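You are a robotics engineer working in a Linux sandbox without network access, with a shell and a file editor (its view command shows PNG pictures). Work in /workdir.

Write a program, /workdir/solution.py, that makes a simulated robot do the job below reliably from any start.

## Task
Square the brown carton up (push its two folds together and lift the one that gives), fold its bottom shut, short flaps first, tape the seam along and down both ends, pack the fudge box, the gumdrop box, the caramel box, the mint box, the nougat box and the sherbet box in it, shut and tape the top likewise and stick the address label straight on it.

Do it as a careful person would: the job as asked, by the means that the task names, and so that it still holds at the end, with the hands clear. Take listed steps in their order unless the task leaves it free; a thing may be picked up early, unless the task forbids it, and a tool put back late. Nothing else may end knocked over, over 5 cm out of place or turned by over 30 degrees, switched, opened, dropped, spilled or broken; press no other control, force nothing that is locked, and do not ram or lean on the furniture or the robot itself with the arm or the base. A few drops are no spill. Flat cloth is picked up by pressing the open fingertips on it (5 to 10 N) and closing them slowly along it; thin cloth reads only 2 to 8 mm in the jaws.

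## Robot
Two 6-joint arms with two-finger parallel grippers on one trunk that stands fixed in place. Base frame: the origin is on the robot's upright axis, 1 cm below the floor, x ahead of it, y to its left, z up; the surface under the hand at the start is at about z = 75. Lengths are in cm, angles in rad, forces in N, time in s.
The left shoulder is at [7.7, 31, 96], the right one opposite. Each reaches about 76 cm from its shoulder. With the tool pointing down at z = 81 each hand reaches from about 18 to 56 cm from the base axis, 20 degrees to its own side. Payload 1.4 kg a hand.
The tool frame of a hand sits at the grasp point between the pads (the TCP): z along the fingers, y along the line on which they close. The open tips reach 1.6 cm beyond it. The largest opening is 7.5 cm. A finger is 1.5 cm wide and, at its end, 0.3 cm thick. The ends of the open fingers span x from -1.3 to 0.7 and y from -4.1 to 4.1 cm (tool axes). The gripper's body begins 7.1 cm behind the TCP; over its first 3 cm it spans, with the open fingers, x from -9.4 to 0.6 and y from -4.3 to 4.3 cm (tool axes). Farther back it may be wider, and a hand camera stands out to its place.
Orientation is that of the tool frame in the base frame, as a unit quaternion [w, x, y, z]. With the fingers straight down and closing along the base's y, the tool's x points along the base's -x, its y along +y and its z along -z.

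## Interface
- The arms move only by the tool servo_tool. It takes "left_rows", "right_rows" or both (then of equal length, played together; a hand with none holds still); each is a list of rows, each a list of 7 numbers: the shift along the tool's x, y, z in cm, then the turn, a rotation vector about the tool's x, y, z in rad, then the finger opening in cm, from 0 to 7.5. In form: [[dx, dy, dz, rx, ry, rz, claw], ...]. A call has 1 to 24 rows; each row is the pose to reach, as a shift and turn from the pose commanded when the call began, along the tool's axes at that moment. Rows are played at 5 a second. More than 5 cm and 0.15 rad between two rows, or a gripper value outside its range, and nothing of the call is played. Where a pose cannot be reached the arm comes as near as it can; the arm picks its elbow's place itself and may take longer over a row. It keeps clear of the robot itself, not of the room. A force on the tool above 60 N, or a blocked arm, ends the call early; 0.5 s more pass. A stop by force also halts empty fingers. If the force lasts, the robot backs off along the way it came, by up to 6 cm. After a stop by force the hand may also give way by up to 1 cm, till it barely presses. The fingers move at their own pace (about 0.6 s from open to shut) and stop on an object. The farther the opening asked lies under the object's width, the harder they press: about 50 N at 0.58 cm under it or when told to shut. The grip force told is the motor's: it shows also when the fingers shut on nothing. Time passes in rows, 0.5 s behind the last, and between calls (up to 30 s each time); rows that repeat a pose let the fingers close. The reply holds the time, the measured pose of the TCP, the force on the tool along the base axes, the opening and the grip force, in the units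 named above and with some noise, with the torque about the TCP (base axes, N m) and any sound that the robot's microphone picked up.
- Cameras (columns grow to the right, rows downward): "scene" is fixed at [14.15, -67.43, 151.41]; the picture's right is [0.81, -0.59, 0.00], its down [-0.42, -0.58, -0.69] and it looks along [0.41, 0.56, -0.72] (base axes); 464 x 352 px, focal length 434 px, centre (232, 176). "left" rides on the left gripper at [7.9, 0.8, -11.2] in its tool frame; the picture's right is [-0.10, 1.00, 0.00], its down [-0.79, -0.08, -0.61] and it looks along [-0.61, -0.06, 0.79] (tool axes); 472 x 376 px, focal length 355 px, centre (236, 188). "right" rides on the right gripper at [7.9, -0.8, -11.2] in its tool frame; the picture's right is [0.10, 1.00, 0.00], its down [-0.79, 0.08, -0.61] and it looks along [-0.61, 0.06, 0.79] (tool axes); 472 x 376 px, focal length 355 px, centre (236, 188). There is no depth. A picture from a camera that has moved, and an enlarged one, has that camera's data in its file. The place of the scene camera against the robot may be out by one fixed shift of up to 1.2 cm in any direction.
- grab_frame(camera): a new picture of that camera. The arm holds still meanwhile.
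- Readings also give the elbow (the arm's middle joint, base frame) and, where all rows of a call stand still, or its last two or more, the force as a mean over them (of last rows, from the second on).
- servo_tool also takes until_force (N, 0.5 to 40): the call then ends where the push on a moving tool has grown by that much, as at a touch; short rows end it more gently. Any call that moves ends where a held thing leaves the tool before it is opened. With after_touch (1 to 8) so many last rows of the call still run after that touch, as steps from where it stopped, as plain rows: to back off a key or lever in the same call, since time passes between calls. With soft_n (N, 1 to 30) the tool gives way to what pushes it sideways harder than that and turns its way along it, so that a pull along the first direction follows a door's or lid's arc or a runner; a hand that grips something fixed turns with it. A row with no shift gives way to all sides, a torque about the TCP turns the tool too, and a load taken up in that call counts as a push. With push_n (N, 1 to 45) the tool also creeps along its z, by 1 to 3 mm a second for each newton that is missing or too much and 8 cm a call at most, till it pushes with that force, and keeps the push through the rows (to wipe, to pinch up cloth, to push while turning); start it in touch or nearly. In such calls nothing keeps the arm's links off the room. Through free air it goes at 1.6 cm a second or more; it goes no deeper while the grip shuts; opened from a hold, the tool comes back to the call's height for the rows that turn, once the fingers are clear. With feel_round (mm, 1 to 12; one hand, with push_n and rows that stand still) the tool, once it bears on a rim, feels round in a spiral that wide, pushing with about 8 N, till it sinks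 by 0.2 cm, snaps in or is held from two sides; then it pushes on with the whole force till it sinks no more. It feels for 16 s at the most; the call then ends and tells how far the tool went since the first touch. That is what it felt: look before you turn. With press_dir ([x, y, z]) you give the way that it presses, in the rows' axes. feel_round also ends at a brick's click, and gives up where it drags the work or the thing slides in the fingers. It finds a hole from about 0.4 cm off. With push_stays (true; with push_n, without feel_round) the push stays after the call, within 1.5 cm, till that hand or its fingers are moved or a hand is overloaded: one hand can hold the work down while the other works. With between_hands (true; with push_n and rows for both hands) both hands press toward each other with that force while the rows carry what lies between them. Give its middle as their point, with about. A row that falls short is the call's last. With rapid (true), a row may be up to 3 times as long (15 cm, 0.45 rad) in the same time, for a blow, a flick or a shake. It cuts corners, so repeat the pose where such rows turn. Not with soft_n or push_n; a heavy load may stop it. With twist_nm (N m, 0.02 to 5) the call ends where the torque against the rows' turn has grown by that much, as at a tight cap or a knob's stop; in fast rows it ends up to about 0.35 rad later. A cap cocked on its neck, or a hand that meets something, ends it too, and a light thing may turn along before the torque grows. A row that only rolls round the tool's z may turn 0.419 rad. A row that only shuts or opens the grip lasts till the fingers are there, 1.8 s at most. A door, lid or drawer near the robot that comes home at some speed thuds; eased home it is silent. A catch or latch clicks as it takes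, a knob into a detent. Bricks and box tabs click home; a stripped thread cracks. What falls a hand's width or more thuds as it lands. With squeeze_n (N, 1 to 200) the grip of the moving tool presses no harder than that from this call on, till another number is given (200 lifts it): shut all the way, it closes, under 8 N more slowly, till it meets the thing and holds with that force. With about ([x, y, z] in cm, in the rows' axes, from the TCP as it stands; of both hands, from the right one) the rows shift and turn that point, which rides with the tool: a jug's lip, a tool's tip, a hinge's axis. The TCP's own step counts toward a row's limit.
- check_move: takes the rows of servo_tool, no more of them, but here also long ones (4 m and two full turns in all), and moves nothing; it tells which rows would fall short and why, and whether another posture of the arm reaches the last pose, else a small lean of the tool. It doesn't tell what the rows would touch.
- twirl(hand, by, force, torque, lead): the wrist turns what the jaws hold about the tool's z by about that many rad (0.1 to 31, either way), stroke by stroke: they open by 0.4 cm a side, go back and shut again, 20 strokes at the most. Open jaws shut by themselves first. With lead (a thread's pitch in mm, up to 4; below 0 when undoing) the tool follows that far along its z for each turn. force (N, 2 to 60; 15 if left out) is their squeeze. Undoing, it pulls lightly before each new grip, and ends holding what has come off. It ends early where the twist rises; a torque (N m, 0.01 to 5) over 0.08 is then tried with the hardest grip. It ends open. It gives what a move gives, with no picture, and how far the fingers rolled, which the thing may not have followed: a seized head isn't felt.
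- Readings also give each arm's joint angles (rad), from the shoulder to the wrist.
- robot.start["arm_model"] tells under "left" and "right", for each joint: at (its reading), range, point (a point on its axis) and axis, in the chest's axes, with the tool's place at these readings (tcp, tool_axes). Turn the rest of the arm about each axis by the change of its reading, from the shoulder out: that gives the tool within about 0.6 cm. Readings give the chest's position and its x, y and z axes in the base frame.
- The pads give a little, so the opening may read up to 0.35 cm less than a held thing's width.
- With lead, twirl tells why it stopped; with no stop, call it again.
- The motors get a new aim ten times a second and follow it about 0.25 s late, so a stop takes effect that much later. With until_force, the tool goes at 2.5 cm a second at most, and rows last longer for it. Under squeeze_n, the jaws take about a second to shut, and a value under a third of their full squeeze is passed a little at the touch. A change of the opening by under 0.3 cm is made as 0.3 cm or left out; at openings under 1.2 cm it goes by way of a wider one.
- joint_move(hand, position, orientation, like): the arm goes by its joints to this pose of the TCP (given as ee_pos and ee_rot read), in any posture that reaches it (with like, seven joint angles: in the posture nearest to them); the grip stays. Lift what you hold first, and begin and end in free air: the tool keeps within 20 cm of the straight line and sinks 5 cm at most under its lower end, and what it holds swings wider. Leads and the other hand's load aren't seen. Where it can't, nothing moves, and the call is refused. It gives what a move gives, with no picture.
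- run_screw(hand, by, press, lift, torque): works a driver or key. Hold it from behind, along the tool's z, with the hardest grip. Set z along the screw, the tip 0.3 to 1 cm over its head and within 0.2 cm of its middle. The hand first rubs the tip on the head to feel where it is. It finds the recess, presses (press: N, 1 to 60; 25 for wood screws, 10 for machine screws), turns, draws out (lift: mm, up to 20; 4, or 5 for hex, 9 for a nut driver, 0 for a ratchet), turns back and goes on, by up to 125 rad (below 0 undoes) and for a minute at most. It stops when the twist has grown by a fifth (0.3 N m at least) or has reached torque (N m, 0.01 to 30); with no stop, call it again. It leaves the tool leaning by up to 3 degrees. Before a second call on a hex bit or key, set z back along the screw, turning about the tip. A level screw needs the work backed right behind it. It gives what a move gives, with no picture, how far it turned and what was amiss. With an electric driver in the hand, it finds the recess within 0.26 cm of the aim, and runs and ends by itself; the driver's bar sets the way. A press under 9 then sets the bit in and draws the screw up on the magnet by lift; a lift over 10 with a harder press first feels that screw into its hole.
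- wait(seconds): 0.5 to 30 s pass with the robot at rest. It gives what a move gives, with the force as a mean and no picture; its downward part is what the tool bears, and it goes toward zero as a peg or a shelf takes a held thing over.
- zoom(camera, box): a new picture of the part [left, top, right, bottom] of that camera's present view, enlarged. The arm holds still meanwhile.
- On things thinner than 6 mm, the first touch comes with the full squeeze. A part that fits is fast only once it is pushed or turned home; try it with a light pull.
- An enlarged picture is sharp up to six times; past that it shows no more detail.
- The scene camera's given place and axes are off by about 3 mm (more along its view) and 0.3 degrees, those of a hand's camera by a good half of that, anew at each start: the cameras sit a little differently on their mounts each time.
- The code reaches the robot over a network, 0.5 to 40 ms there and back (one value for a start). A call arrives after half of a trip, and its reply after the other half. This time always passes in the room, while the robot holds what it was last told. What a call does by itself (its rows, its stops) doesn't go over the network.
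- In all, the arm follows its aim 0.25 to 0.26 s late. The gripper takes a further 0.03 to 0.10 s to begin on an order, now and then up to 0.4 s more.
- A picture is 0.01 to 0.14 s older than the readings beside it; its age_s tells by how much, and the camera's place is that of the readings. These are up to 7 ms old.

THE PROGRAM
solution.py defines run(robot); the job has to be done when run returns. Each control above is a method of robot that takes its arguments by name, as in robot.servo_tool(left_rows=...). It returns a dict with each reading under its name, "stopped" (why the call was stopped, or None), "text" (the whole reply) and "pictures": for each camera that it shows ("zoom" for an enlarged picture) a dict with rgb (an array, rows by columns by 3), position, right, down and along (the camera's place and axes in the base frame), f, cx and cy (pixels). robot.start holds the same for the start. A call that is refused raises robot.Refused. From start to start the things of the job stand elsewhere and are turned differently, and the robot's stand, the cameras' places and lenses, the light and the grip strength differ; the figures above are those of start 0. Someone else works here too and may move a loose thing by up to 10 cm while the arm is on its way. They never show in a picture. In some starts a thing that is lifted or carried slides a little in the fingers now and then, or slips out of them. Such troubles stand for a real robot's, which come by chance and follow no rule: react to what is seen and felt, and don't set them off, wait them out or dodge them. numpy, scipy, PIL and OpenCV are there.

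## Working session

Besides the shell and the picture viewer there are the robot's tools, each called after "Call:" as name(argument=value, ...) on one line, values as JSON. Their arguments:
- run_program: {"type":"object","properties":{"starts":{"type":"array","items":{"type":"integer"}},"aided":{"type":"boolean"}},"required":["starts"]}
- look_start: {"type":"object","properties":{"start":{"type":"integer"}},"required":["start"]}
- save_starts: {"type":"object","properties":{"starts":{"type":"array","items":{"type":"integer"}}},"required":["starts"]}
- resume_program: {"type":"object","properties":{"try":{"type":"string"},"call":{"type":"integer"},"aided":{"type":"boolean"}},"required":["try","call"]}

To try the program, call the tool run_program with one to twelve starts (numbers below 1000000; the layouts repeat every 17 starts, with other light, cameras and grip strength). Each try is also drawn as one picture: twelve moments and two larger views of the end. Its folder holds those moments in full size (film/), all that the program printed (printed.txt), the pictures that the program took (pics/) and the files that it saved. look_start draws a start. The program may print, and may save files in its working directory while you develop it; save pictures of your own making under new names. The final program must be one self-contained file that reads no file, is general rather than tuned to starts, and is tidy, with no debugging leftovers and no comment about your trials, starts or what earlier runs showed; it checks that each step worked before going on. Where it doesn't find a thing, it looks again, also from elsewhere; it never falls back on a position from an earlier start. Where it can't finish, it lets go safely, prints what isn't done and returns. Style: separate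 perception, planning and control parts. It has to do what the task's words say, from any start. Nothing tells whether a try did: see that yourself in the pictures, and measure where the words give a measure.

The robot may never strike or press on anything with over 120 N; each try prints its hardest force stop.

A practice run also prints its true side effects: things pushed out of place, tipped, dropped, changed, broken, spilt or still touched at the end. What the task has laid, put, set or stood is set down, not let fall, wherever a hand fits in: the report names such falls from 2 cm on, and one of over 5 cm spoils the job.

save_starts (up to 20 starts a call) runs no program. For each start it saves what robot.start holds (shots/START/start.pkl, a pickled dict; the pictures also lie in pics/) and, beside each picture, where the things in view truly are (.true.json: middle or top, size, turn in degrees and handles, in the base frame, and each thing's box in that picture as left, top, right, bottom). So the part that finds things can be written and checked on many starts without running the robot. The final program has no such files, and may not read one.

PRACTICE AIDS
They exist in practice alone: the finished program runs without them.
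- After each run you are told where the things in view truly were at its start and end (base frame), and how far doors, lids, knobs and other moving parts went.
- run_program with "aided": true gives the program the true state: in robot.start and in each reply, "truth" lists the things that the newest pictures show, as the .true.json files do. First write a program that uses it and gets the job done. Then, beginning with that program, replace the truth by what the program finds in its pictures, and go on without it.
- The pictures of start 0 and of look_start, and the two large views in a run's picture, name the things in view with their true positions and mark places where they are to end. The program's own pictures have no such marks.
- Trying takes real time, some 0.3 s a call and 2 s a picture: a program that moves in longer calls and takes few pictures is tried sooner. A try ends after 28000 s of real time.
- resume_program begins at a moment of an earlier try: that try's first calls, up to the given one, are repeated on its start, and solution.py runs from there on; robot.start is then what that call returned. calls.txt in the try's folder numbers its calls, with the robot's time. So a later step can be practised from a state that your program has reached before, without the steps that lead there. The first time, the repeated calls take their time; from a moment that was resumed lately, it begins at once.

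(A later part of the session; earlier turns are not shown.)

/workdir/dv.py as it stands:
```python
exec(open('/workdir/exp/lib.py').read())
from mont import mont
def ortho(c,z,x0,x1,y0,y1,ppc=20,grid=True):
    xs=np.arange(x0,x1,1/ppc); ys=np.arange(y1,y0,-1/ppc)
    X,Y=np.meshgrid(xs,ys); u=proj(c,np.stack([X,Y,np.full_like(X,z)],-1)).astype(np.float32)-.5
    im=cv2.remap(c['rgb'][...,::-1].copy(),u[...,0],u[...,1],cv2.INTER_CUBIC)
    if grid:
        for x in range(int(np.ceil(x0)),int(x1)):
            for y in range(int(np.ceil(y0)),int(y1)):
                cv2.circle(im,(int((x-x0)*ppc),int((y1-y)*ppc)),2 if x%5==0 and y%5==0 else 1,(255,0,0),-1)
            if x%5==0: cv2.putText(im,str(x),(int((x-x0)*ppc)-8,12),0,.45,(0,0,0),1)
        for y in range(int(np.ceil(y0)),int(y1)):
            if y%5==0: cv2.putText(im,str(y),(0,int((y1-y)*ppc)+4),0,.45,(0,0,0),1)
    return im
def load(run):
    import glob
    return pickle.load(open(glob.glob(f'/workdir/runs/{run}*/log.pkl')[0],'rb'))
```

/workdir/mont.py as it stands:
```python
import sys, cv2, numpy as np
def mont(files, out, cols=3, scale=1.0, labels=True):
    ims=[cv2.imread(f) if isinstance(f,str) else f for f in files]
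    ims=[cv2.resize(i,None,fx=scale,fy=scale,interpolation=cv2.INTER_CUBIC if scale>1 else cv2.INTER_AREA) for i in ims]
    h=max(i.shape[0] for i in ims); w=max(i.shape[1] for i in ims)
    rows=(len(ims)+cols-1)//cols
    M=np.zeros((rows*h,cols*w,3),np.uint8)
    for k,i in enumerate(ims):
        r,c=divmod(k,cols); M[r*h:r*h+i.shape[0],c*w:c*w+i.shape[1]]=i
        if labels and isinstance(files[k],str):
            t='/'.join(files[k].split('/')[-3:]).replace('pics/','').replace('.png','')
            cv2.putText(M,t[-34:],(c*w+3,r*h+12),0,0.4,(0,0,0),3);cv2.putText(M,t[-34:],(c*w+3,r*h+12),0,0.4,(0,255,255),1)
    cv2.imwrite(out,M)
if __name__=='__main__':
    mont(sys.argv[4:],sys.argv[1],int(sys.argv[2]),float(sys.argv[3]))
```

View /workdir/tmp/m.png

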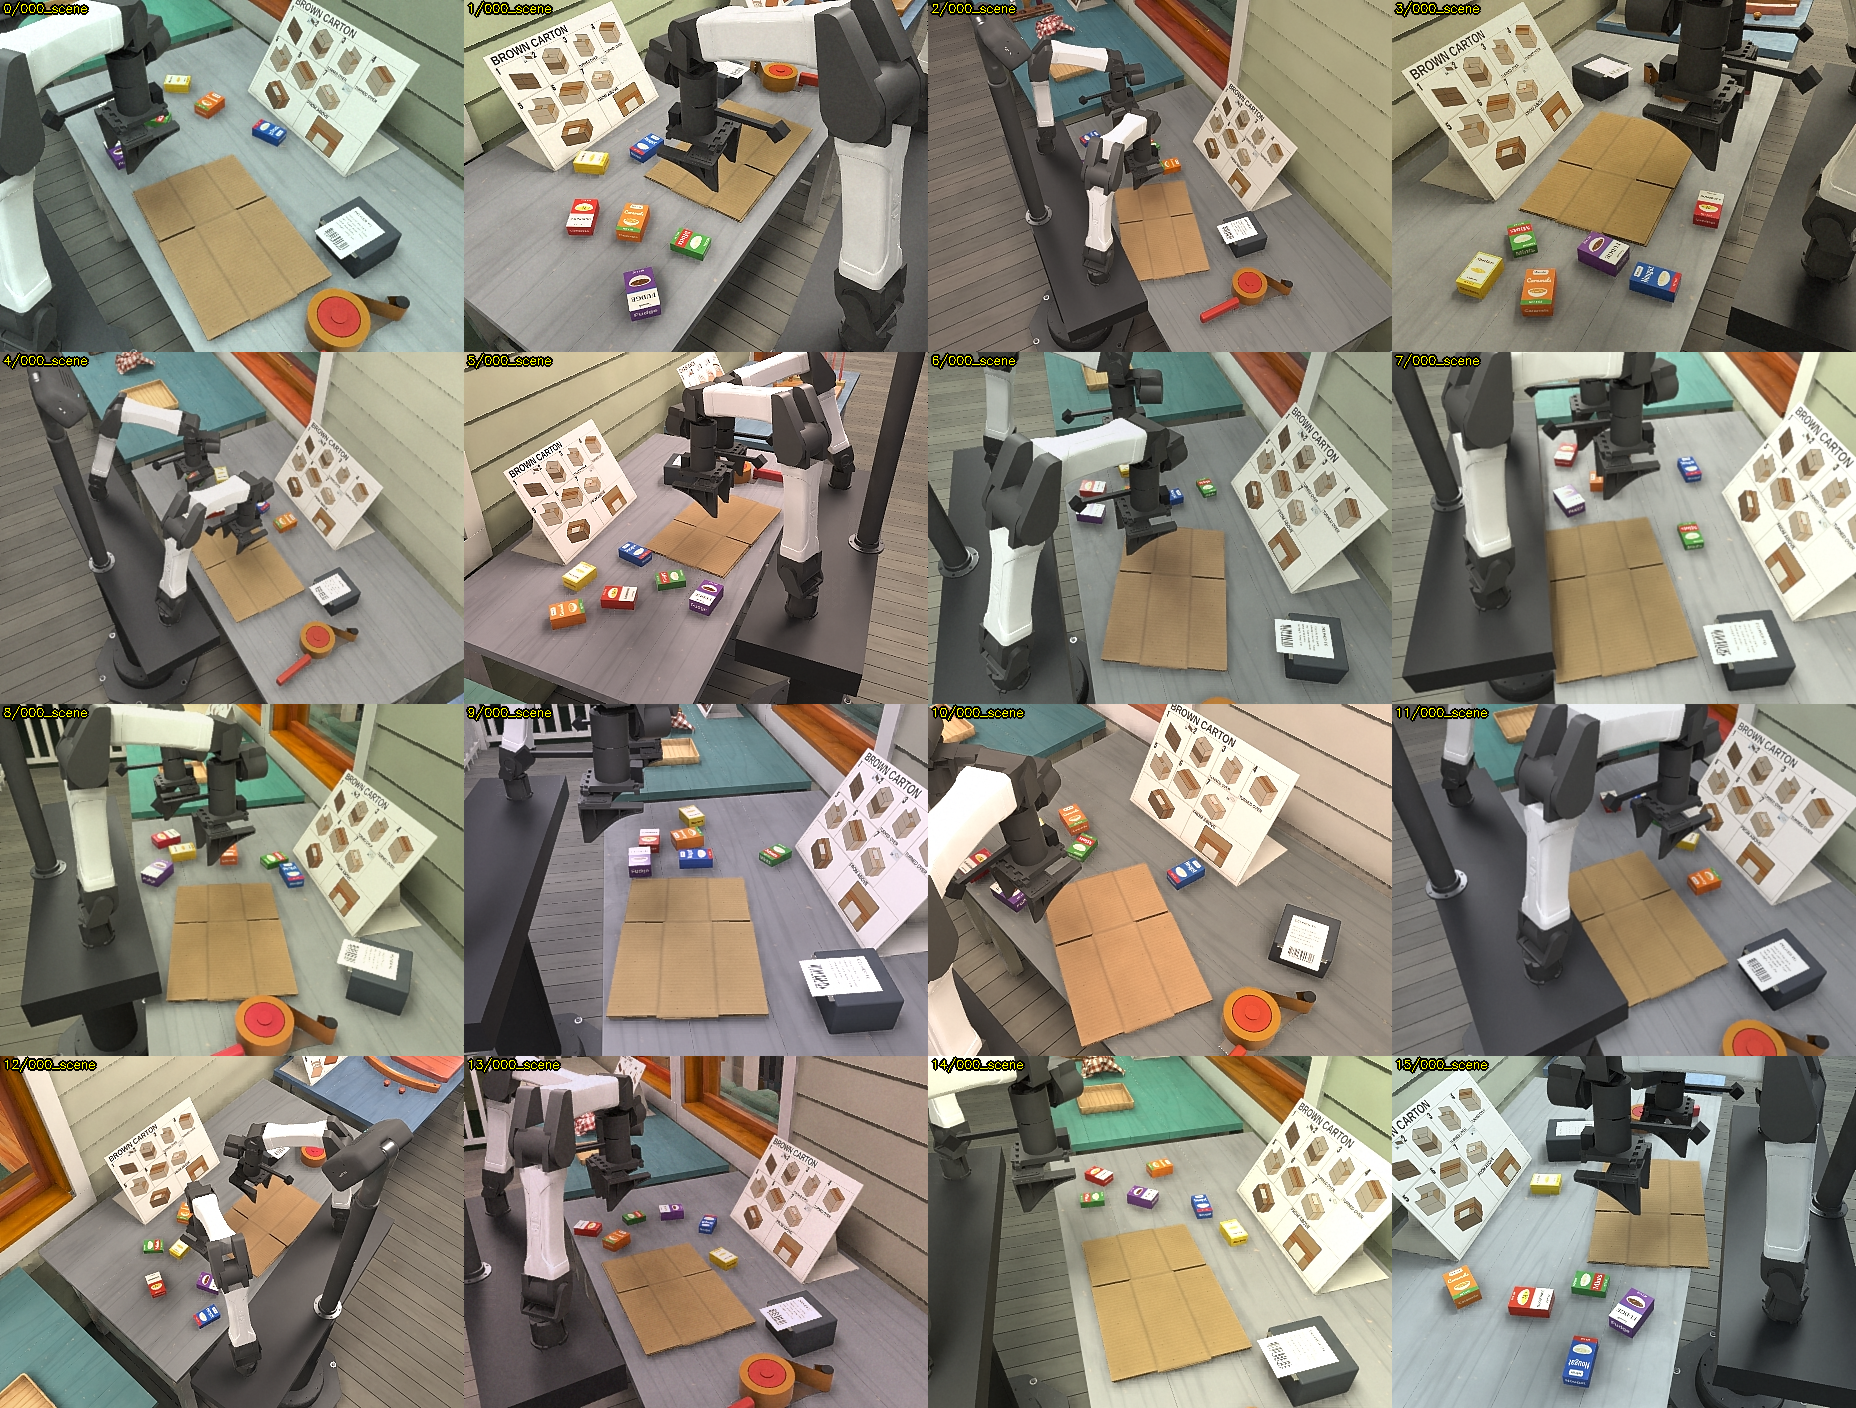

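```bash
cd /workdir; cat tmp/cam.py tmp/cam2.py; cat > tmp/v1.py <<'E'
import pickle,cv2
from mont import mont
ims=[]
for r in ('010','027','028','030','035','041'):
    try: L=pickle.load(open(f'runs/{r}_start13/log.pkl','rb'))
    except Exception as e: print(r,e); continue
    z=[l['pic']['rgb'][...,::-1] for l in L if 'pic' in l and l['cam']=='scene' and l['pic']['f']>600]
    print(r,len(z)); ims+=z[:1]+z[-1:]
mont(ims,'tmp/m.png',4,1)
E
PYTHONPATH=$PYTHONPATH:. python3 tmp/v1.py; grep -v lag runs/029_start13/printed.txt | head -20;  head -28 runs/030_start13/printed.txt
```

```text
import sys; sys.path.insert(0,'/workdir')
from dv import *
from scipy.optimize import least_squares,minimize
from scipy.ndimage import map_coordinates,gaussian_filter
from scipy.spatial import ConvexHull
import itertools
CORN=np.array(list(itertools.product((-.5,.5),repeat=3)))
def campose(p): return pose(p['position'],np.c_[p['right'],p['down'],p['along']])
def px(p,C,P):
    q=app(inv(C),P); return q[...,:2]/q[...,2:]*p['f']+[p['cx'],p['cy']]
def samp(I,u): return map_coordinates(I,[u[...,1]-.5,u[...,0]-.5],order=1,mode='nearest')
def truecam(l,boxes,mask,vis=None):
    p=l['pic']; C=campose(p); T=l['T'][l['cam']]; im=p['rgb'].astype(float)
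    lg=np.log(im+8); ch=lg-lg.mean(2,keepdims=True); ch=ch-np.median(ch[~mask],0); sat=np.linalg.norm(ch,axis=2); fg=np.clip((sat-.1)/.2,0,1)
    X=lambda x:T@pose(x[:3],Rot.from_rotvec(x[3:6]).as_matrix())@inv(T)@C
    P,Q=[],[]
    for B in boxes:
        u=px(p,C,B); 
        if (app(inv(C),B)[:,2]<5).any(): continue
        v=ConvexHull(u).vertices
        for a,b in zip(v,np.roll(v,-1)):
            for t in np.linspace(.12,.88,8): P.append(B[a]+t*(B[b]-B[a])); Q.append(unit(B[b]-B[a]))
    P,Q=np.array(P),np.array(Q)
    def geo(x):
        u=px(p,X(x),P); d=px(p,X(x),P+.1*Q)-u; d/=np.linalg.norm(d,axis=1)[:,None]; n=np.c_[d[:,1],-d[:,0]]
        ok=(u>3).all(1)&(u<[469,373]).all(1)&(samp(mask*1.,u)<.1); return u,n,ok
    x=np.zeros(6)
    for s in (16,8,4):
        F=gaussian_filter(fg*~mask,s)
        def cost(y):
            u,n,ok=geo(np.r_[y[:3]*10,y[3:]]); return -((samp(F,u-n*s)-samp(F,u+n*s))*ok).sum()+300*(y[:3]**2).sum()
        x=minimize(cost,x,method='Powell',options=dict(xtol=1e-2,ftol=1e-3,direc=np.eye(6)*.02)).x
    x[:3]*=10; I=[gaussian_filter(lg[...,k],.7) for k in range(3)]
    for w in (7,4,3,2):
        u,n,ok=geo(x); o=np.arange(-w,w+.1,.25); U=u[:,None]+o[:,None]*n[:,None]
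        gr=np.sqrt(sum((samp(i,U+n[:,None]*.7)-samp(i,U-n[:,None]*.7))**2 for i in I)); j=gr.argmax(1); ok&=gr.max(1)>.12; tgt=U[np.arange(len(u)),j]
        r=least_squares(lambda x:((px(p,X(x),P)-tgt)*n).sum(1)[ok],x,loss='cauchy',f_scale=.7); x=r.x
    if vis is not None:
        im=p['rgb'][...,::-1].copy()
        for a in px(p,X(x),P)[ok]: cv2.circle(im,tuple(int(v) for v in a),1,(255,255,0),-1)
        vis.append(im)
    return X(x),np.median(np.abs(r.fun)),ok.sum()
if __name__=='__main__':
    L=[l for l in load(sys.argv[1]) if 'pic' in l and l['cam'] in SIDES]; rows=[]; T={}
    for l in L: T.update(l['truth'])
    boxes=[app(pose(t['centre'],rz(D(t['yaw']))),CORN*np.array(t['size'])[[1,0,2]]) for n,t in T.items() if n.endswith(' box')] if len(sys.argv)>2 else [app(pose(t['centre'],rz(D(t['yaw']))),CORN*t['size']) for n,t in T.items() if n.endswith(' box')]
    mask=cv2.dilate((np.percentile([l['pic']['rgb'].max(2) for l in L],80,axis=0)<125).astype(np.uint8),np.ones((5,5)))>0; vis=[]
    for l in L:
        o=truecam(l,boxes,mask,vis)
        h=l['cam']; C=campose(l['pic']); T=l['T'][h]; Tt=o[0]@inv(C)@T; E=inv(T)@Tt; q=l['q'][h]
        dq=ik(h,Tt)[0]-ik(h,T)[0]; rows.append((q,dq,E,T,o[1],o[2]))
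        print('%.1f %d'%o[1:],np.degrees(q).round(0),'dp',(Tt[:3,3]-T[:3,3]).round(1),'rt',np.degrees(rotvec(E[:3,:3])).round(1),'dq',np.degrees(dq).round(1))
    pickle.dump(rows,open('/workdir/tmp/cam.pkl','wb')); mont(vis[:6],'/workdir/tmp/m.png',3,.8)
import sys; sys.path.insert(0,'/workdir')
from dv import *
from scipy.optimize import least_squares
rows=pickle.load(open('/workdir/tmp/cam.pkl','rb')); h=sys.argv[1]
for q,dq,E,T,*_ in rows[:12]:
    Z=rz(q[0]).T; F=fk(h,q)[0]; print(np.degrees(q).round(0),'fk-T',(F[:3,3]-T[:3,3]).round(2),np.degrees(rotvec(F[:3,:3]@T[:3,:3].T)).round(1),'r',np.degrees(Z@T[:3,:3]@rotvec(E[:3,:3])).round(1),'p',(Z@T[:3,:3]@E[:3,3]).round(1))
def fit(name,n,f):
    def res(x):
        out=[]
        for q,dq,E,T,*_ in rows:
            U=f(x,q,T)@pose(x[:3],Rot.from_rotvec(x[3:6]).as_matrix()); e=inv(T@E)@U; out.append(np.r_[e[:3,3]/.15,np.degrees(rotvec(e[:3,:3]))/.3])
        return np.r_[np.concatenate(out),x[:3]/.2,np.degrees(x[3:6])/.2,x[6:]*.1]
    r=least_squares(res,np.zeros(6+n)); e=r.fun[:len(rows)*6].reshape(-1,6); print(name,'rms p',(e[:,:3].std(0)*.15).round(2),'r',(e[:,3:].std(0)*.3).round(2),r.x[:3].round(2),np.degrees(r.x[3:]).round(2))
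dj=lambda q,d,T:fk(h,q+d)[0]@inv(fk(h,q)[0])@T
fit('joint',6,lambda x,q,T:dj(q,x[6:12],T))
def rotonly(x,q,T):
    U=dj(q,x[6:12],T); U[:3,3]=T[:3,3]+x[12:15]; return U
fit('rot about tcp',9,rotonly)
def base(x,q,T): return pose(x[12:15]*57.3,Rot.from_rotvec(x[15:18]).as_matrix())@dj(q,x[6:12],T)
fit('joint+base',12,base)
def grav(x,q,T):
    p,R,(p2,p3,p4,w,m)=vfk(h,q); u=rz(q[0])[:,0]; a=lambda P,o:(P-o)@u/30; c=(p+w)/2
    return dj(q,x[6:12]+[0,x[12]*(a(p3,p2)+a(c,p2)),x[13]*a(c,p3),x[14]*a(c,p4),x[15]*(c-w)@rz(q[0])[:,1]/30,0],T)
fit('joint+grav',10,grav)
010 3
027 2
028 3
030 2
035 2
041 3
poke right m [0.34 0.54 0.71 0.76 0.86] d [0.5 0.9 1.  0.9 0.8] z [ 0.73  0.56 -0.39] [ 0.51  0.38 -0.77]
pinch K [37.8 -7.6 86.7] yaw -61 roll -180 slant 0 e0.3 bw=92 lb=93 lw=88 rb=94 rw=88 
20 K [38.8 -7.3 87.1] yaw -60 roll 178 slant -0 e0.3 bb=3 bw=92 fb=4 lb=93 lw=88 rb=94 rw=88 
45 K [40.5 -6.5 86.8] yaw -57 roll -180 slant -0 e0.3 bb=3 bw=92 fb=4 lb=93 lw=88 rb=94 rw=88 
70 K [41.2 -6.  86.8] yaw -56 roll -180 slant -0 e0.3 bb=4 bw=92 fb=5 lb=93 lw=88 rb=94 rw=88 
90 K [42.  -5.4 86.8] yaw -56 roll -180 slant -1 e0.3 bb=5 bw=92 fb=12 ft=-9 lb=93 lw=88 rb=94 rw=88 
F40 K [41.6 -4.9 86.7] yaw -54 roll -180 slant -0 e0.1 bb=42 fb=12 ft=-9 lb=93 rb=94 
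open K [41.2 -4.6 86.7] yaw -49 roll -180 slant -0 e0.3 bb=20 bw=92 fb=12 ft=-7 lb=93 lw=88 rb=94 rw=88 
50 K [40.5 -3.9 86.7] yaw -41 roll -180 slant 0 e0.3 bb=40 bw=92 fb=12 lb=93 lw=88 rb=94 rw=88 
65 K [40.5 -3.9 86.7] yaw -42 roll -180 slant 0 e0.3 bb=61 bw=92 fb=15 lb=93 lw=88 rb=94 rw=88 
80 K [40.5 -3.8 86.7] yaw -42 roll -180 slant 0 e0.3 bb=75 bw=92 fb=14 lb=93 lw=88 rb=94 rw=88 
hold K [40.7 -3.5 86.7] yaw -41 roll -180 slant 0 e0.2 bb=90 bw=92 fb=12 ft=-3 lb=93 lw=88 rb=94 rw=88 
alone K [40.6 -3.6 86.7] yaw -41 roll 180 slant -0 e0.3 bb=90 bw=92 ft=-2 lb=93 lw=88 rb=94 rw=88 
MARK m1 call 125
   gun  [36.3, -35.2, 89.0] 75.0 1 [[35.5, -44.7, 89.0]] 
 K [40.6 -3.6 86.7] yaw -41 roll 180 slant -0 e0.3 bb=90 bw=92 ft=-2 lb=93 lw=88 rb=94 rw=88 
   gun  [59.6, -20.4, 102.0] 135.0 91 [[59.5, -20.5, 111.5]] 
MARK m2 call 149
pinch K [37.3 -7.7 86.7] yaw -61 roll 180 slant -0 e0.2 bb=-3 bw=92 fb=2 lb=93 lw=88 rb=94 rw=88 
6 K [37.4 -7.7 86.8] yaw -61 roll 180 slant -0 e0.2 bb=-3 bw=92 fb=6 lb=93 lw=88 rb=94 rw=88 
   l lag [-0.1  0.2 -0.1] [ 1. -1.  0.] F [-2.  1. -0.] M [ 0.29 -0.1   0.07] 0.25
12 K [37.5 -7.6 86.9] yaw -61 roll 179 slant 0 e0.1 bb=-3 fb=11 lb=93 rb=94 
   l lag [-0.   0.2  0.1] [ 1. -1.  0.] F [-2.  2.  1.] M [ 0.35 -0.14  0.07] 0.25
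20 K [37.8 -7.7 87.2] yaw -61 roll 178 slant 1 e0.2 bb=-3 fb=17 lb=93 rb=94 
   l lag [0.3 0.  0.4] [ 0. -3.  0.] F [-3.  1.  2.] M [ 0.41 -0.2   0.05] 0.25
35 K [37.8 -7.7 87.2] yaw -61 roll 178 slant 1 e0.2 bb=-3 fb=32 lb=93 rb=94 
   l lag [ 0.4 -0.1  0.4] [ 0. -3. -0.] F [-3.  1.  1.] M [ 0.38 -0.2   0.07] 0.25
52 K [38.  -7.7 87.3] yaw -61 roll 177 slant 1 e0.2 bb=-3 fb=47 lb=93 rb=94 
   l lag [ 0.6 -0.1  0.6] [ 0. -3.  1.] F [-0. -0.  2.] M [ 0.38 -0.2   0.05] 0.25
off K [37.4 -7.8 86.7] yaw -62 roll 180 slant -0 e0.1 bb=-3 fb=24 lb=93 rb=94 
pinch K [37.3 -7.9 86.7] yaw -61 roll 180 slant -0 e0.2 fb=24 lb=93 rb=94 
6 K [37.3 -8.  86.8] yaw -61 roll 180 slant 0 e0.3 bb=4 bw=92 fb=24 lb=93 lw=88 rb=94 rw=88 
   l lag [0.2 0.1 0.6] [-0. -0. -0.] F [ 2. -1.  4.] M [ 0.34  0.31 -0.11] 0.25
12 K [37.4 -8.  86.8] yaw -61 roll 180 slant 0 e0.3 bb=10 bw=92 fb=24 lb=93 lw=88 rb=94 rw=88 
   l lag [0.2 0.1 0.6] [-0. -0.  0.] F [ 2. -0.  6.] M [ 0.45  0.39 -0.09] 0.25
20 K [37.3 -8.  86.8] yaw -61 roll 180 slant 0 e0.3 bb=18 bw=92 fb=24 lb=93 lw=88 rb=94 rw=88 
   l lag [0.2 0.1 0.7] [-0. -0.  0.] F [ 1. -0.  4.] M [ 0.33  0.4  -0.06] 0.25
35 K [37.5 -7.9 86.8] yaw -61 roll 180 slant 0 e0.3 bb=33 bt=2 bw=92 fb=24 lb=93 lw=88 rb=94 rw=88 
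   l lag [0.2 0.1 0.8] [ 0. -0.  0.] F [-0. -1.  6.] M [0.55 0.63 0.06] 0.29
52 K [37.2 -8.4 87.2] yaw -63 roll -178 slant 1 e0.3 bb=45 bw=92 fb=25 lb=93 lw=88 rb=94 rw=88 
   l lag [-0.2 -0.5  1.7] [-1.  0. -2.] F [-1.  1. 11.] M [ 0.55  1.91 -0.34] 0.32
off K [37.7 -8.2 86.7] yaw -61 roll 180 slant -0 e0.3 bb=23 bt=2 bw=92 fb=24 lb=93 lw=88 rb=94 rw=88 
MARK m1 call 138
poke left m [0.4  0.38 0.35 0.39 0.45] d [2.6 0.7 0.8 0.8 0.8] z [-0.04 -0.77 -0.64] [ 0.02 -0.38 -0.92]
poke right m [0.7  0.75 0.82 0.9  0.98] d [2.8 0.8 1.1 1.1 0.9] z [ 0.44  0.25 -0.86] [ 0.44  0.25 -0.86]
35 K [37.6 -8.3 86.7] yaw -61 roll -180 slant 0 e0.3 bb=30 bw=92 fb=31 lb=93 lw=88 rb=94 rw=88 
```

View /workdir/tmp/m.png

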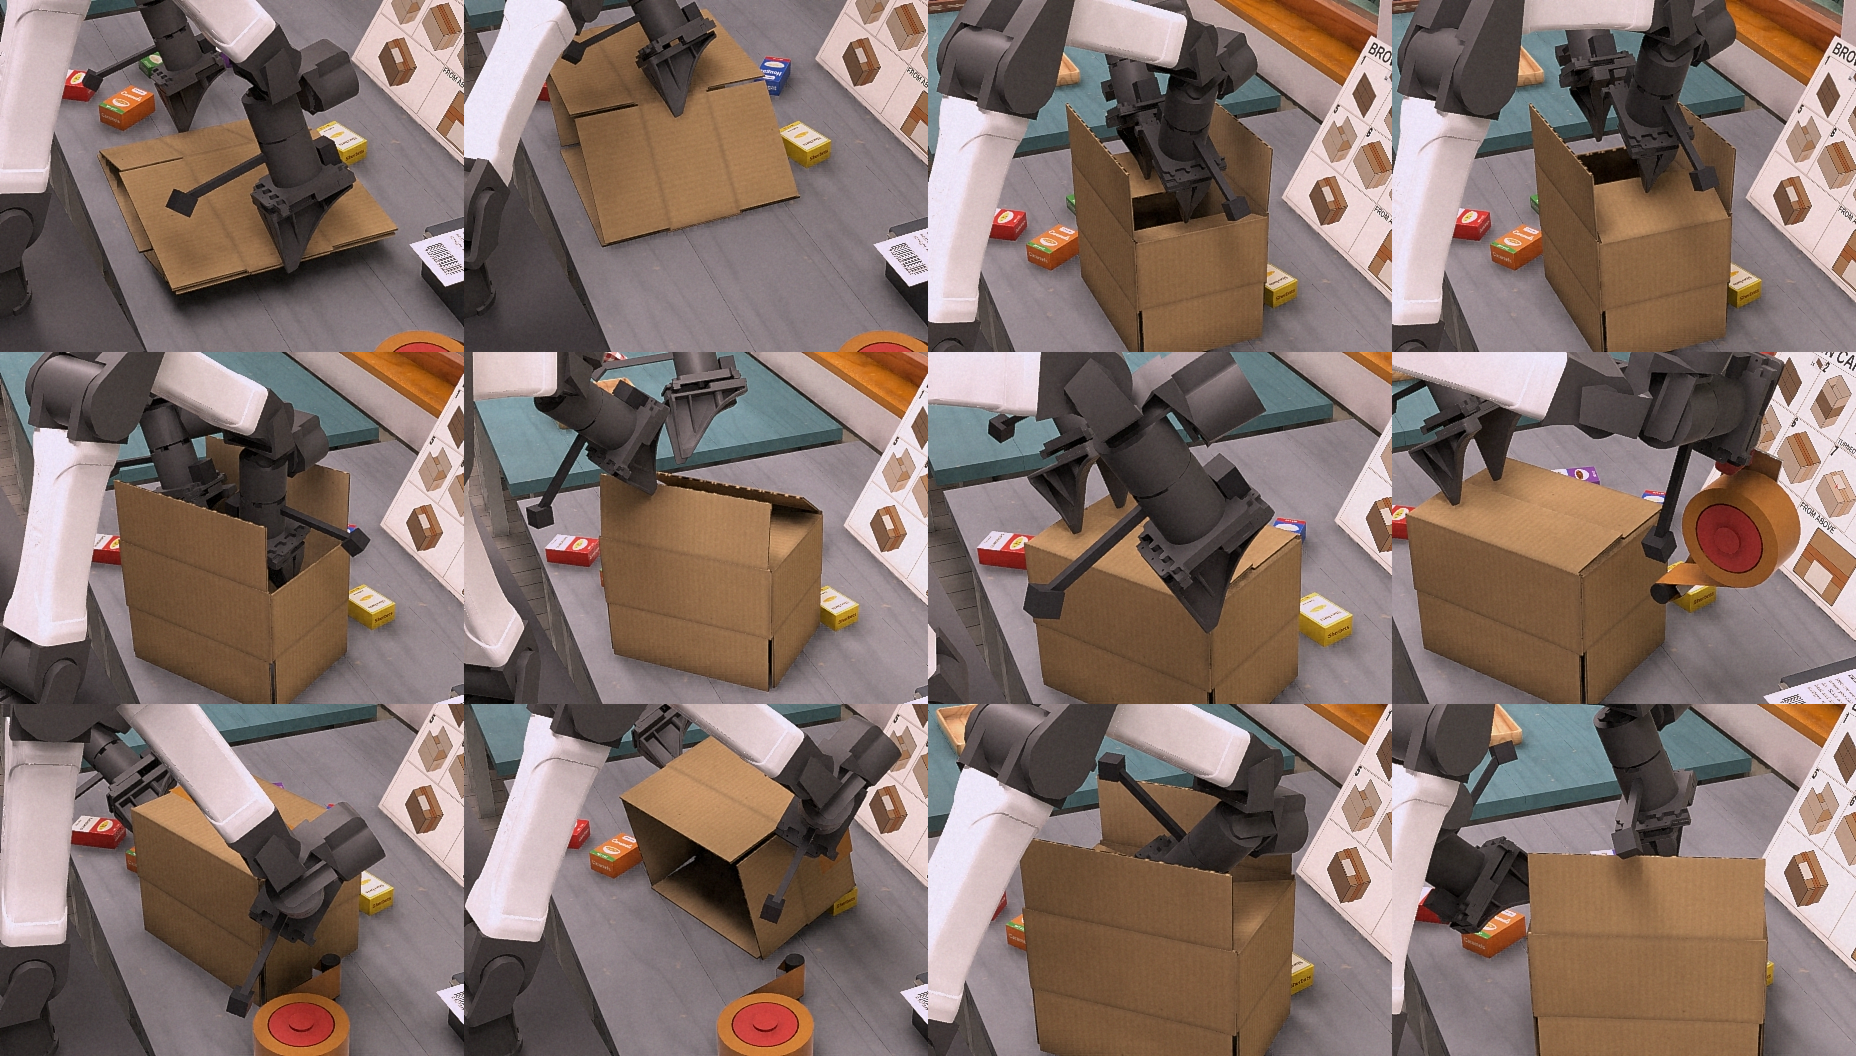

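Call:
save_starts(starts=[17,18,20,34,35,37,1003,5000,77777,123456])

```text
shots/17: start.pkl, pics/000_scene.true.json, pics/000_right.true.json, pics/000_left.true.json
shots/18: start.pkl, pics/000_scene.true.json, pics/000_right.true.json, pics/000_left.true.json
shots/20: start.pkl, pics/000_scene.true.json, pics/000_right.true.json, pics/000_left.true.json
shots/34: start.pkl, pics/000_scene.true.json, pics/000_right.true.json, pics/000_left.true.json
shots/35: start.pkl, pics/000_scene.true.json, pics/000_right.true.json, pics/000_left.true.json
shots/37: start.pkl, pics/000_scene.true.json, pics/000_right.true.json, pics/000_left.true.json
shots/1003: start.pkl, pics/000_scene.true.json, pics/000_right.true.json, pics/000_left.true.json
shots/5000: start.pkl, pics/000_scene.true.json, pics/000_right.true.json, pics/000_left.true.json
shots/77777: start.pkl, pics/000_scene.true.json, pics/000_right.true.json, pics/000_left.true.json
shots/123456: start.pkl, pics/000_scene.true.json, pics/000_right.true.json, pics/000_left.true.json
```

```bash
cd /workdir; cat > tmp/v2.py <<'E'
import pickle,json,glob,numpy as np
for s in (0,17,34,1003,1,18,35,3,20,37,2,5000,77777,123456):
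    T={}
    for f in glob.glob(f'shots/{s}/pics/*.true.json'):
        J=json.load(open(f)); J=J if isinstance(J,list) else J.get('things',J)
        for t in J: T[t['name']]=t
    st=pickle.load(open(f'shots/{s}/start.pkl','rb')); c=st['pictures']['scene']
    g=lambda n,k:T.get(n,{}).get(k)
    print(s,s%17,g('brown carton','centre'),g('brown carton','size'),g('fudge box','size'),g('fudge box','centre'),np.round(c['position']),round(c['f']),np.round(st['left_ee_pos']),round(st['pictures']['left']['f']))
print(T.keys()); print(st['arm_model']['left']); print(T['brown carton'],T['brown carton back wall'],T['brown carton back top flap'],T['brown carton left top flap'],sep='\n')
E
python3 tmp/v2.py; python3 mont.py tmp/m.png 4 1.0 $(for i in 17 34 1003 18 35 20 37 5000; do echo shots/$i/pics/000_scene.png; done) $(for i in 17 34 20 37; do echo shots/$i/pics/000_left.png; done)
```

```text
0 0 [47.1, -13.5, 75.1] [24.0, 10.1, 0.4] [5.3, 8.1, 3.4] [38.7, 12.8, 76.7] [ 14. -67. 151.] 434 [27. 45. 99.] 355
17 0 [47.1, -13.5, 75.1] [24.0, 10.1, 0.4] [5.3, 8.1, 3.4] [38.7, 12.8, 76.7] [ 20.  62. 161.] 484 [27. 46. 96.] 355
34 0 None None [5.3, 8.1, 3.4] [38.7, 12.8, 76.7] [  9. -65. 152.] 442 [ 27.  46. 101.] 355
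1003 0 [47.1, -13.5, 75.1] [24.0, 10.1, 0.4] [5.3, 8.1, 3.4] [38.7, 12.8, 76.7] [ 35.  61. 166.] 470 [ 27.  45. 100.] 355
1 1 [46.5, -4.1, 74.3] [24.0, 10.1, 0.4] [5.4, 8.3, 3.5] [42.2, 34.6, 75.9] [ 13.  68. 144.] 422 [35. 18. 96.] 355
18 1 [46.5, -4.1, 74.3] [24.0, 10.1, 0.4] [5.4, 8.3, 3.5] [42.2, 34.6, 75.9] [ 32.  79. 136.] 446 [34. 20. 96.] 355
35 1 [46.5, -4.1, 74.3] [24.0, 10.1, 0.4] [5.4, 8.3, 3.5] [42.2, 34.6, 75.9] [  1. -94. 169.] 484 [37. 21. 96.] 355
3 3 [49.7, 18.0, 75.0] [24.0, 10.1, 0.4] [5.1, 7.8, 3.3] [40.7, 34.8, 76.5] [ 11.  85. 139.] 481 [ 24.  31. 102.] 355
20 3 [49.7, 18.0, 75.0] [24.0, 10.1, 0.4] [5.1, 7.8, 3.3] [40.7, 34.8, 76.5] [  3.  39. 211.] 484 [24. 31. 96.] 355
37 3 None None [5.1, 7.8, 3.3] [40.7, 34.8, 76.5] [  4.  75. 197.] 484 [26. 30. 96.] 355
2 2 [34.9, -5.5, 74.8] [24.0, 10.1, 0.4] None None [  -8. -107.  214.] 484 [31. 25. 96.] 355
5000 2 [34.9, -5.5, 74.8] [24.0, 10.1, 0.4] [5.0, 7.7, 3.3] [19.7, 23.2, 76.3] [  7. -96. 169.] 484 [31. 24. 96.] 355
77777 2 [34.9, -5.5, 74.8] [24.0, 10.1, 0.4] [5.0, 7.7, 3.3] [19.7, 23.2, 76.3] [ -4. 109. 152.] 484 [33. 21. 96.] 355
123456 2 [34.9, -5.5, 74.8] [24.0, 10.1, 0.4] [5.0, 7.7, 3.3] [19.7, 23.2, 76.3] [ 22. -71. 148.] 434 [37. 20. 96.] 355
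dict_keys(['brown carton', 'fudge box', 'brown carton inside', 'gumdrop box', 'caramel box', 'mint box', 'nougat box', 'sherbet box', 'address label', 'brown carton left wall', 'brown carton front bottom flap', 'brown carton back wall', 'brown carton left bottom flap', 'brown carton back bottom flap', 'brown carton front top flap', 'brown carton left top flap'])
{'at': [0.27768, 0.36774, 0.0, 1.46259, 1.31301, 1.56294, 0.27786], 'range': [[-2.58309, 3.01942], [-1.53589, 2.05949], [0.0, 0.0], [0.03491, 3.05433], [-1.53589, 1.53589], [0.03491, 3.10669], [-2.05949, 2.05949]], 'point': [[6.0, 30.0, -4.09], [7.92, 29.45, 0.0], [7.92, 29.45, 0.0], [17.05, 26.85, 24.63], [41.3, 19.93, 24.15], [45.09, 18.86, 16.74], [41.28, 19.91, 13.22]], 'axis': [[0.0, 0.0, -1.0], [0.2742, 0.9617, 0.0], [0.0, 0.0, 0.0], [0.2742, 0.9617, 0.0], [0.2742, 0.9617, 0.0], [0.9617, -0.2742, -0.0017], [0.0038, 0.0071, 1.0]], 'slides': [False, False, False, False, False, False, False], 'tcp': [36.83, 19.82, 0.14], 'tool_axes': [[-1.0, -0.0001, 0.0038], [-0.0001, 1.0, -0.0071], [-0.0038, -0.0071, -1.0]]}Traceback (most recent call last):
  File "/workdir/tmp/v2.py", line 10, in <module>
    print(T.keys()); print(st['arm_model']['left']); print(T['brown carton'],T['brown carton back wall'],T['brown carton back top flap'],T['brown carton left top flap'],sep='\n')
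                                                                                                         ~^^^^^^^^^^^^^^^^^^^^^^^^^^^^^^
KeyError: 'brown carton back top flap'
```

View /workdir/tmp/m.png

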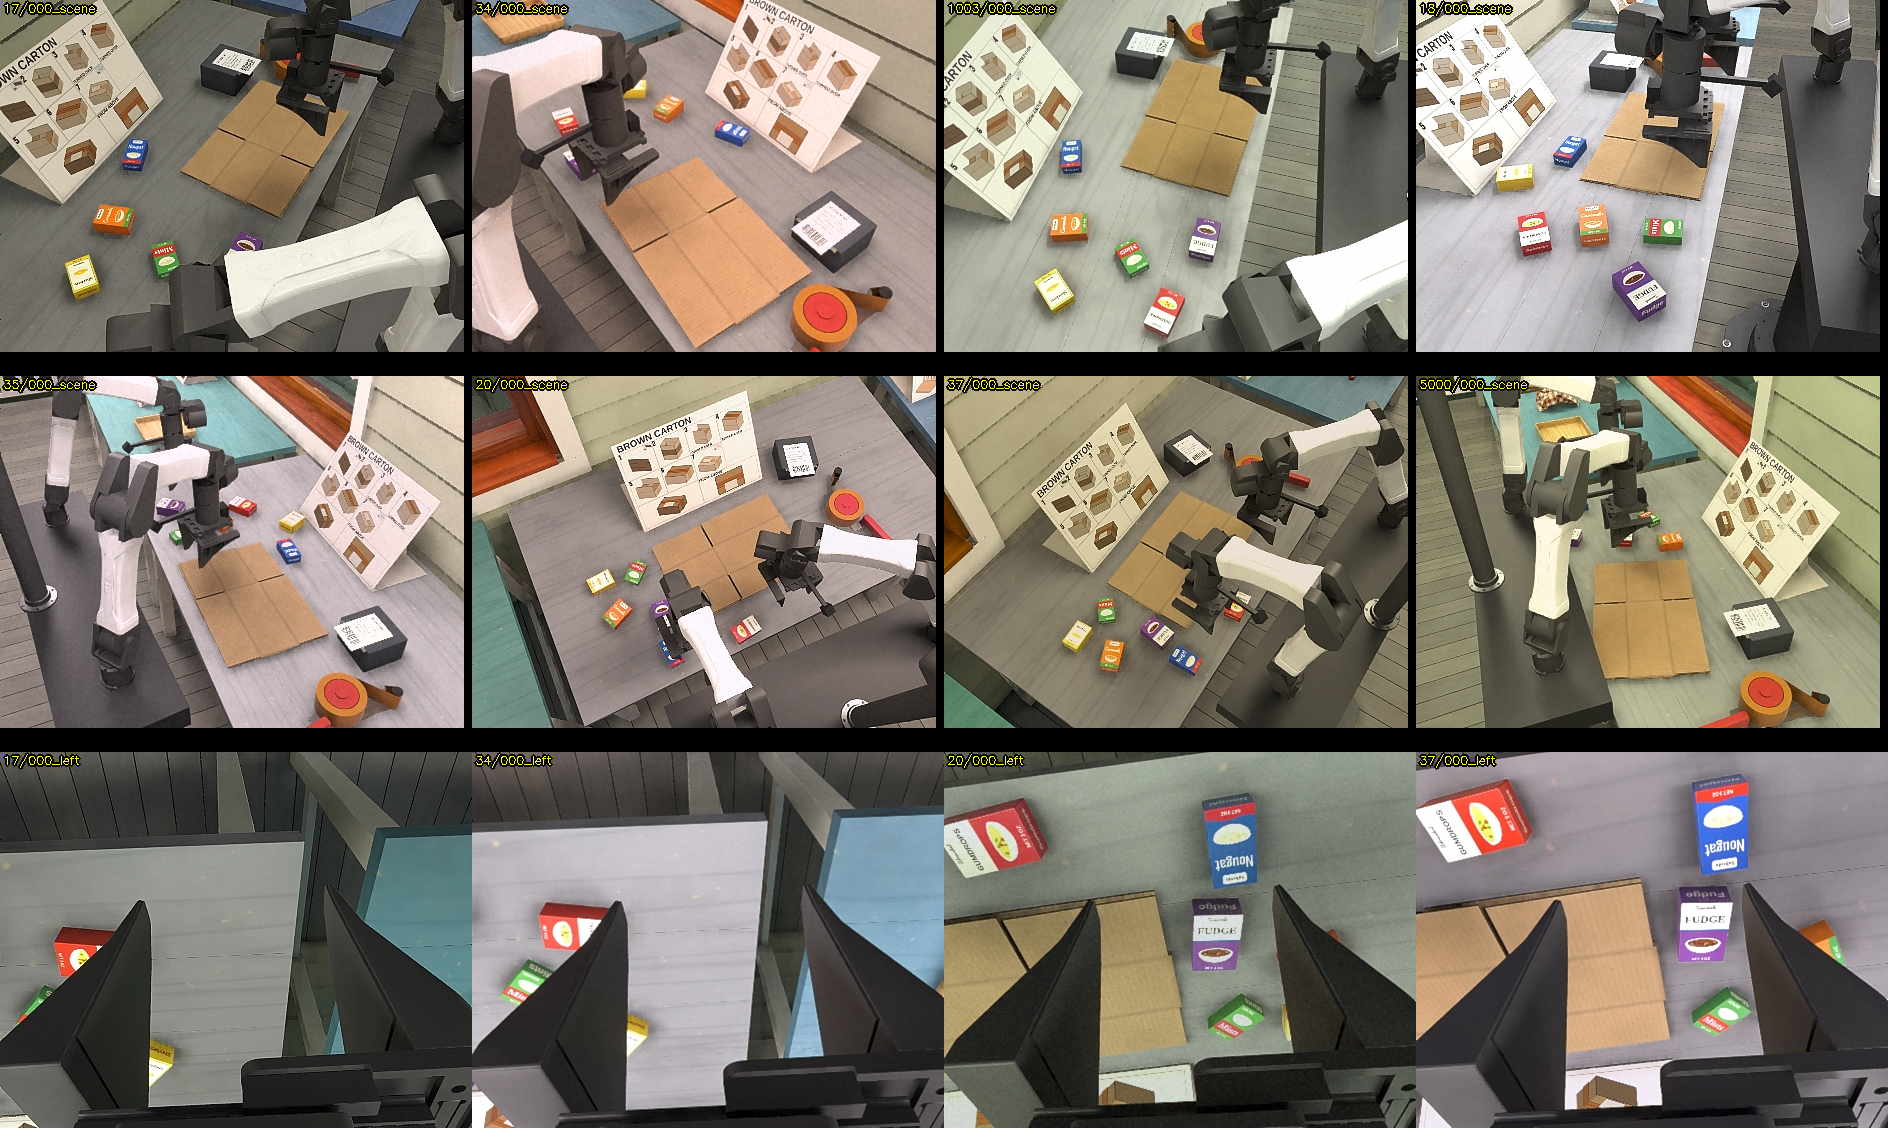

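```bash
cd /workdir; cat tmp/lay.py dv.py; cat tmp/s6.py; cat runs/039_start5/printed.txt | head; cat exp/e19.py
```

```text
import json,pickle,numpy as np,cv2
S=3.1
tiles=[]
for s in range(17):
    T={}
    for c in ['scene','left','right']:
        for t in json.load(open(f'/workdir/shots/{s}/pics/000_{c}.true.json'))['things']: T[t['name']]=t
    im=np.full((int(95*S),int(130*S)//1,3),255,np.uint8)[:, :]
    P=lambda p:(int((60-p[1])*S),int((92-p[0])*S))
    def rect(c,size,yaw,col):
        a=np.radians(yaw); R=np.array([[np.cos(a),-np.sin(a)],[np.sin(a),np.cos(a)]])
        pts=[P(np.array(c[:2])+R@(np.array(k)*np.array(size[:2])/2)) for k in [(1,1),(1,-1),(-1,-1),(-1,1)]]
        cv2.polylines(im,[np.array(pts)],True,col,1)
    for x in range(0,91,10): cv2.line(im,P((x,60)),P((x,-70)),(235,235,235))
    for y in range(-70,61,10): cv2.line(im,P((0,y)),P((92,y)),(235,235,235) if y else (200,200,200))
    for y in (30,-30): cv2.circle(im,P((6,y)),8,(0,0,0),1)
    for n,t in T.items():
        if n=='brown carton':
            a=np.radians(t['yaw']); rect(np.array(t['centre'][:2])+8.5*np.array([np.cos(a),np.sin(a)]),[41,27],t['yaw'],(30,90,150))
        elif 'box' in n.split()[-1:]: rect(t['centre'],t['size'],t['yaw'],(0,140,0))
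        elif n in('label feeder','address label'): rect(t['centre'],t['size'],t['yaw'],(200,0,0))
        elif 'gun' in n: rect(t['centre'],t['size'],t['yaw'],(0,0,220))
        elif 'carton' not in n: print(s,n)
    c=pickle.load(open(f'/workdir/shots/{s}/start.pkl','rb'))['pictures']['scene']
    cv2.putText(im,f"{s} cam {np.round(c['position']).astype(int)}",(3,14),0,.45,(0,0,0),1)
    cv2.rectangle(im,(0,0),(im.shape[1]-1,im.shape[0]-1),(0,0,0))
    tiles.append(im)
while len(tiles)%4: tiles.append(tiles[0]*0+255)
cv2.imwrite('/workdir/tmp/lay.png',np.vstack([np.hstack(tiles[i:i+4]) for i in range(0,len(tiles),4)]))
exec(open('/workdir/exp/lib.py').read())
from mont import mont
def ortho(c,z,x0,x1,y0,y1,ppc=20,grid=True):
    xs=np.arange(x0,x1,1/ppc); ys=np.arange(y1,y0,-1/ppc)
    X,Y=np.meshgrid(xs,ys); u=proj(c,np.stack([X,Y,np.full_like(X,z)],-1)).astype(np.float32)-.5
    im=cv2.remap(c['rgb'][...,::-1].copy(),u[...,0],u[...,1],cv2.INTER_CUBIC)
    if grid:
        for x in range(int(np.ceil(x0)),int(x1)):
            for y in range(int(np.ceil(y0)),int(y1)):
                cv2.circle(im,(int((x-x0)*ppc),int((y1-y)*ppc)),2 if x%5==0 and y%5==0 else 1,(255,0,0),-1)
            if x%5==0: cv2.putText(im,str(x),(int((x-x0)*ppc)-8,12),0,.45,(0,0,0),1)
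        for y in range(int(np.ceil(y0)),int(y1)):
            if y%5==0: cv2.putText(im,str(y),(0,int((y1-y)*ppc)+4),0,.45,(0,0,0),1)
    return im
def load(run):
    import glob
    return pickle.load(open(glob.glob(f'/workdir/runs/{run}*/log.pkl')[0],'rb'))
import sys; sys.path.insert(0,'/workdir')
from dv import *
from dv import _c
zt=73.5
C=_c[_c[:,2,2]<-np.cos(D(55))][:2500]
def gunq(c,ex,H,W,G):
    T=np.array([gunpose(c+s*ex+(H+z)*UP,-ex,D(g))@G for s,z,g in W]); return vik('right',T[:,:3,3],T[:,:3,:3])
def best(h,p,Rs,others,gap,box):
    q,m=vik(h,p-Rs@TIP,Rs); k=m>.12
    if not k.any(): return -9
    P,r=vballs(h,q[k],gap); keep=np.ones(len(r),bool); keep[[23,28,24,29]]=False
    d=np.min([clearance(P,r,[],0,o) for o in others],0); d[clearance(P[:,keep],r[keep],box,zt)<0]=-9; return d.max()
for tilt in (0,15):
 G=ggrasp(1,D(tilt),10); L=gunload(G)
 for yaw in (-45,-55,-65,-75):
  for cx,cy in ((42,-10),(42,2),(46,-10),(46,2)):
    out=f'{tilt} {yaw} {cx},{cy:3}'
    for H in (18.75,10.6):
        c=np.array([cx,cy,zt]); ex=rz(D(yaw))[:,0]; ef=np.cross(UP,ex); k=(c,ex,ef,H); B=kboxes(*k)
        q1,m1=gunq(c,ex,H,[(15,-6,-102),(13.6,-6,-102),(13,1.5,-102),(4,1.5,-90)],G)
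        q2,m2=gunq(c,ex,H,[(3,1.5,-90),(-5,1.5,-70),(-11,1.5,-45),(-14.5,0,-45),(-13.6,-6,-45),(-17,-6,-45)],G)
        o1=[vballs('right',q,2.2,L) for q in q1]; o2=[vballs('right',q,2.2,L) for q in q2]
        sl=min(clearance(P[4:],r[4:],[SLAB],zt) for P,r in o1+o2)
        R1=np.array([frame(ex*np.sin(a)-UP*np.cos(a),y=sg*ef) for a in D(np.arange(0,46,5)) for sg in (1,-1)])
        d1=best('left',c+(H+.35)*UP-8*ex,R1,o1,7.5,B)
        d2=max((best('left',c+(H+.35)*UP+s*ex+6.5*ef,C,o2[3:],0,B),s) for s in (-8,-4,0,4,8))
        out+=f' | gun {m1.min():5.2f} {m2.min():5.2f} slab {sl:4.1f} h1 {d1:4.1f} h2 {d2[0]:4.1f}@{d2[1]:2}'
    print(out)
def run(robot):
    g=Rig(robot); rng=np.random.default_rng(1); h='left'
    B=np.array([t['centre'] for n,t in g.truth.items() if n.endswith(' box')]); zt=B[:,2].mean()-1.45; mid=B.mean(0); n=0
    while n<36:
        R=_c[rng.integers(30000)]; d=rng.uniform(22,40); C=R@camtool(h)[:3,:3]
        if C[2,2]>-.55: continue
        T=pose(mid+rng.normal(0,2,3)*[1,1,0]-d*C[:,2],C)@inv(camtool(h)); q,m=ik(h,T)
        if m<.1 or clearance(*vballs(h,q),[SLAB],zt+4,vballs('right',g.q('right')))<3 or T[0,3]>62: continue
        goto(g,h,T,[SLAB],zt+4); g.pic(h); g.log[-1]['cmd']=T; n+=1
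    g.dump()
```

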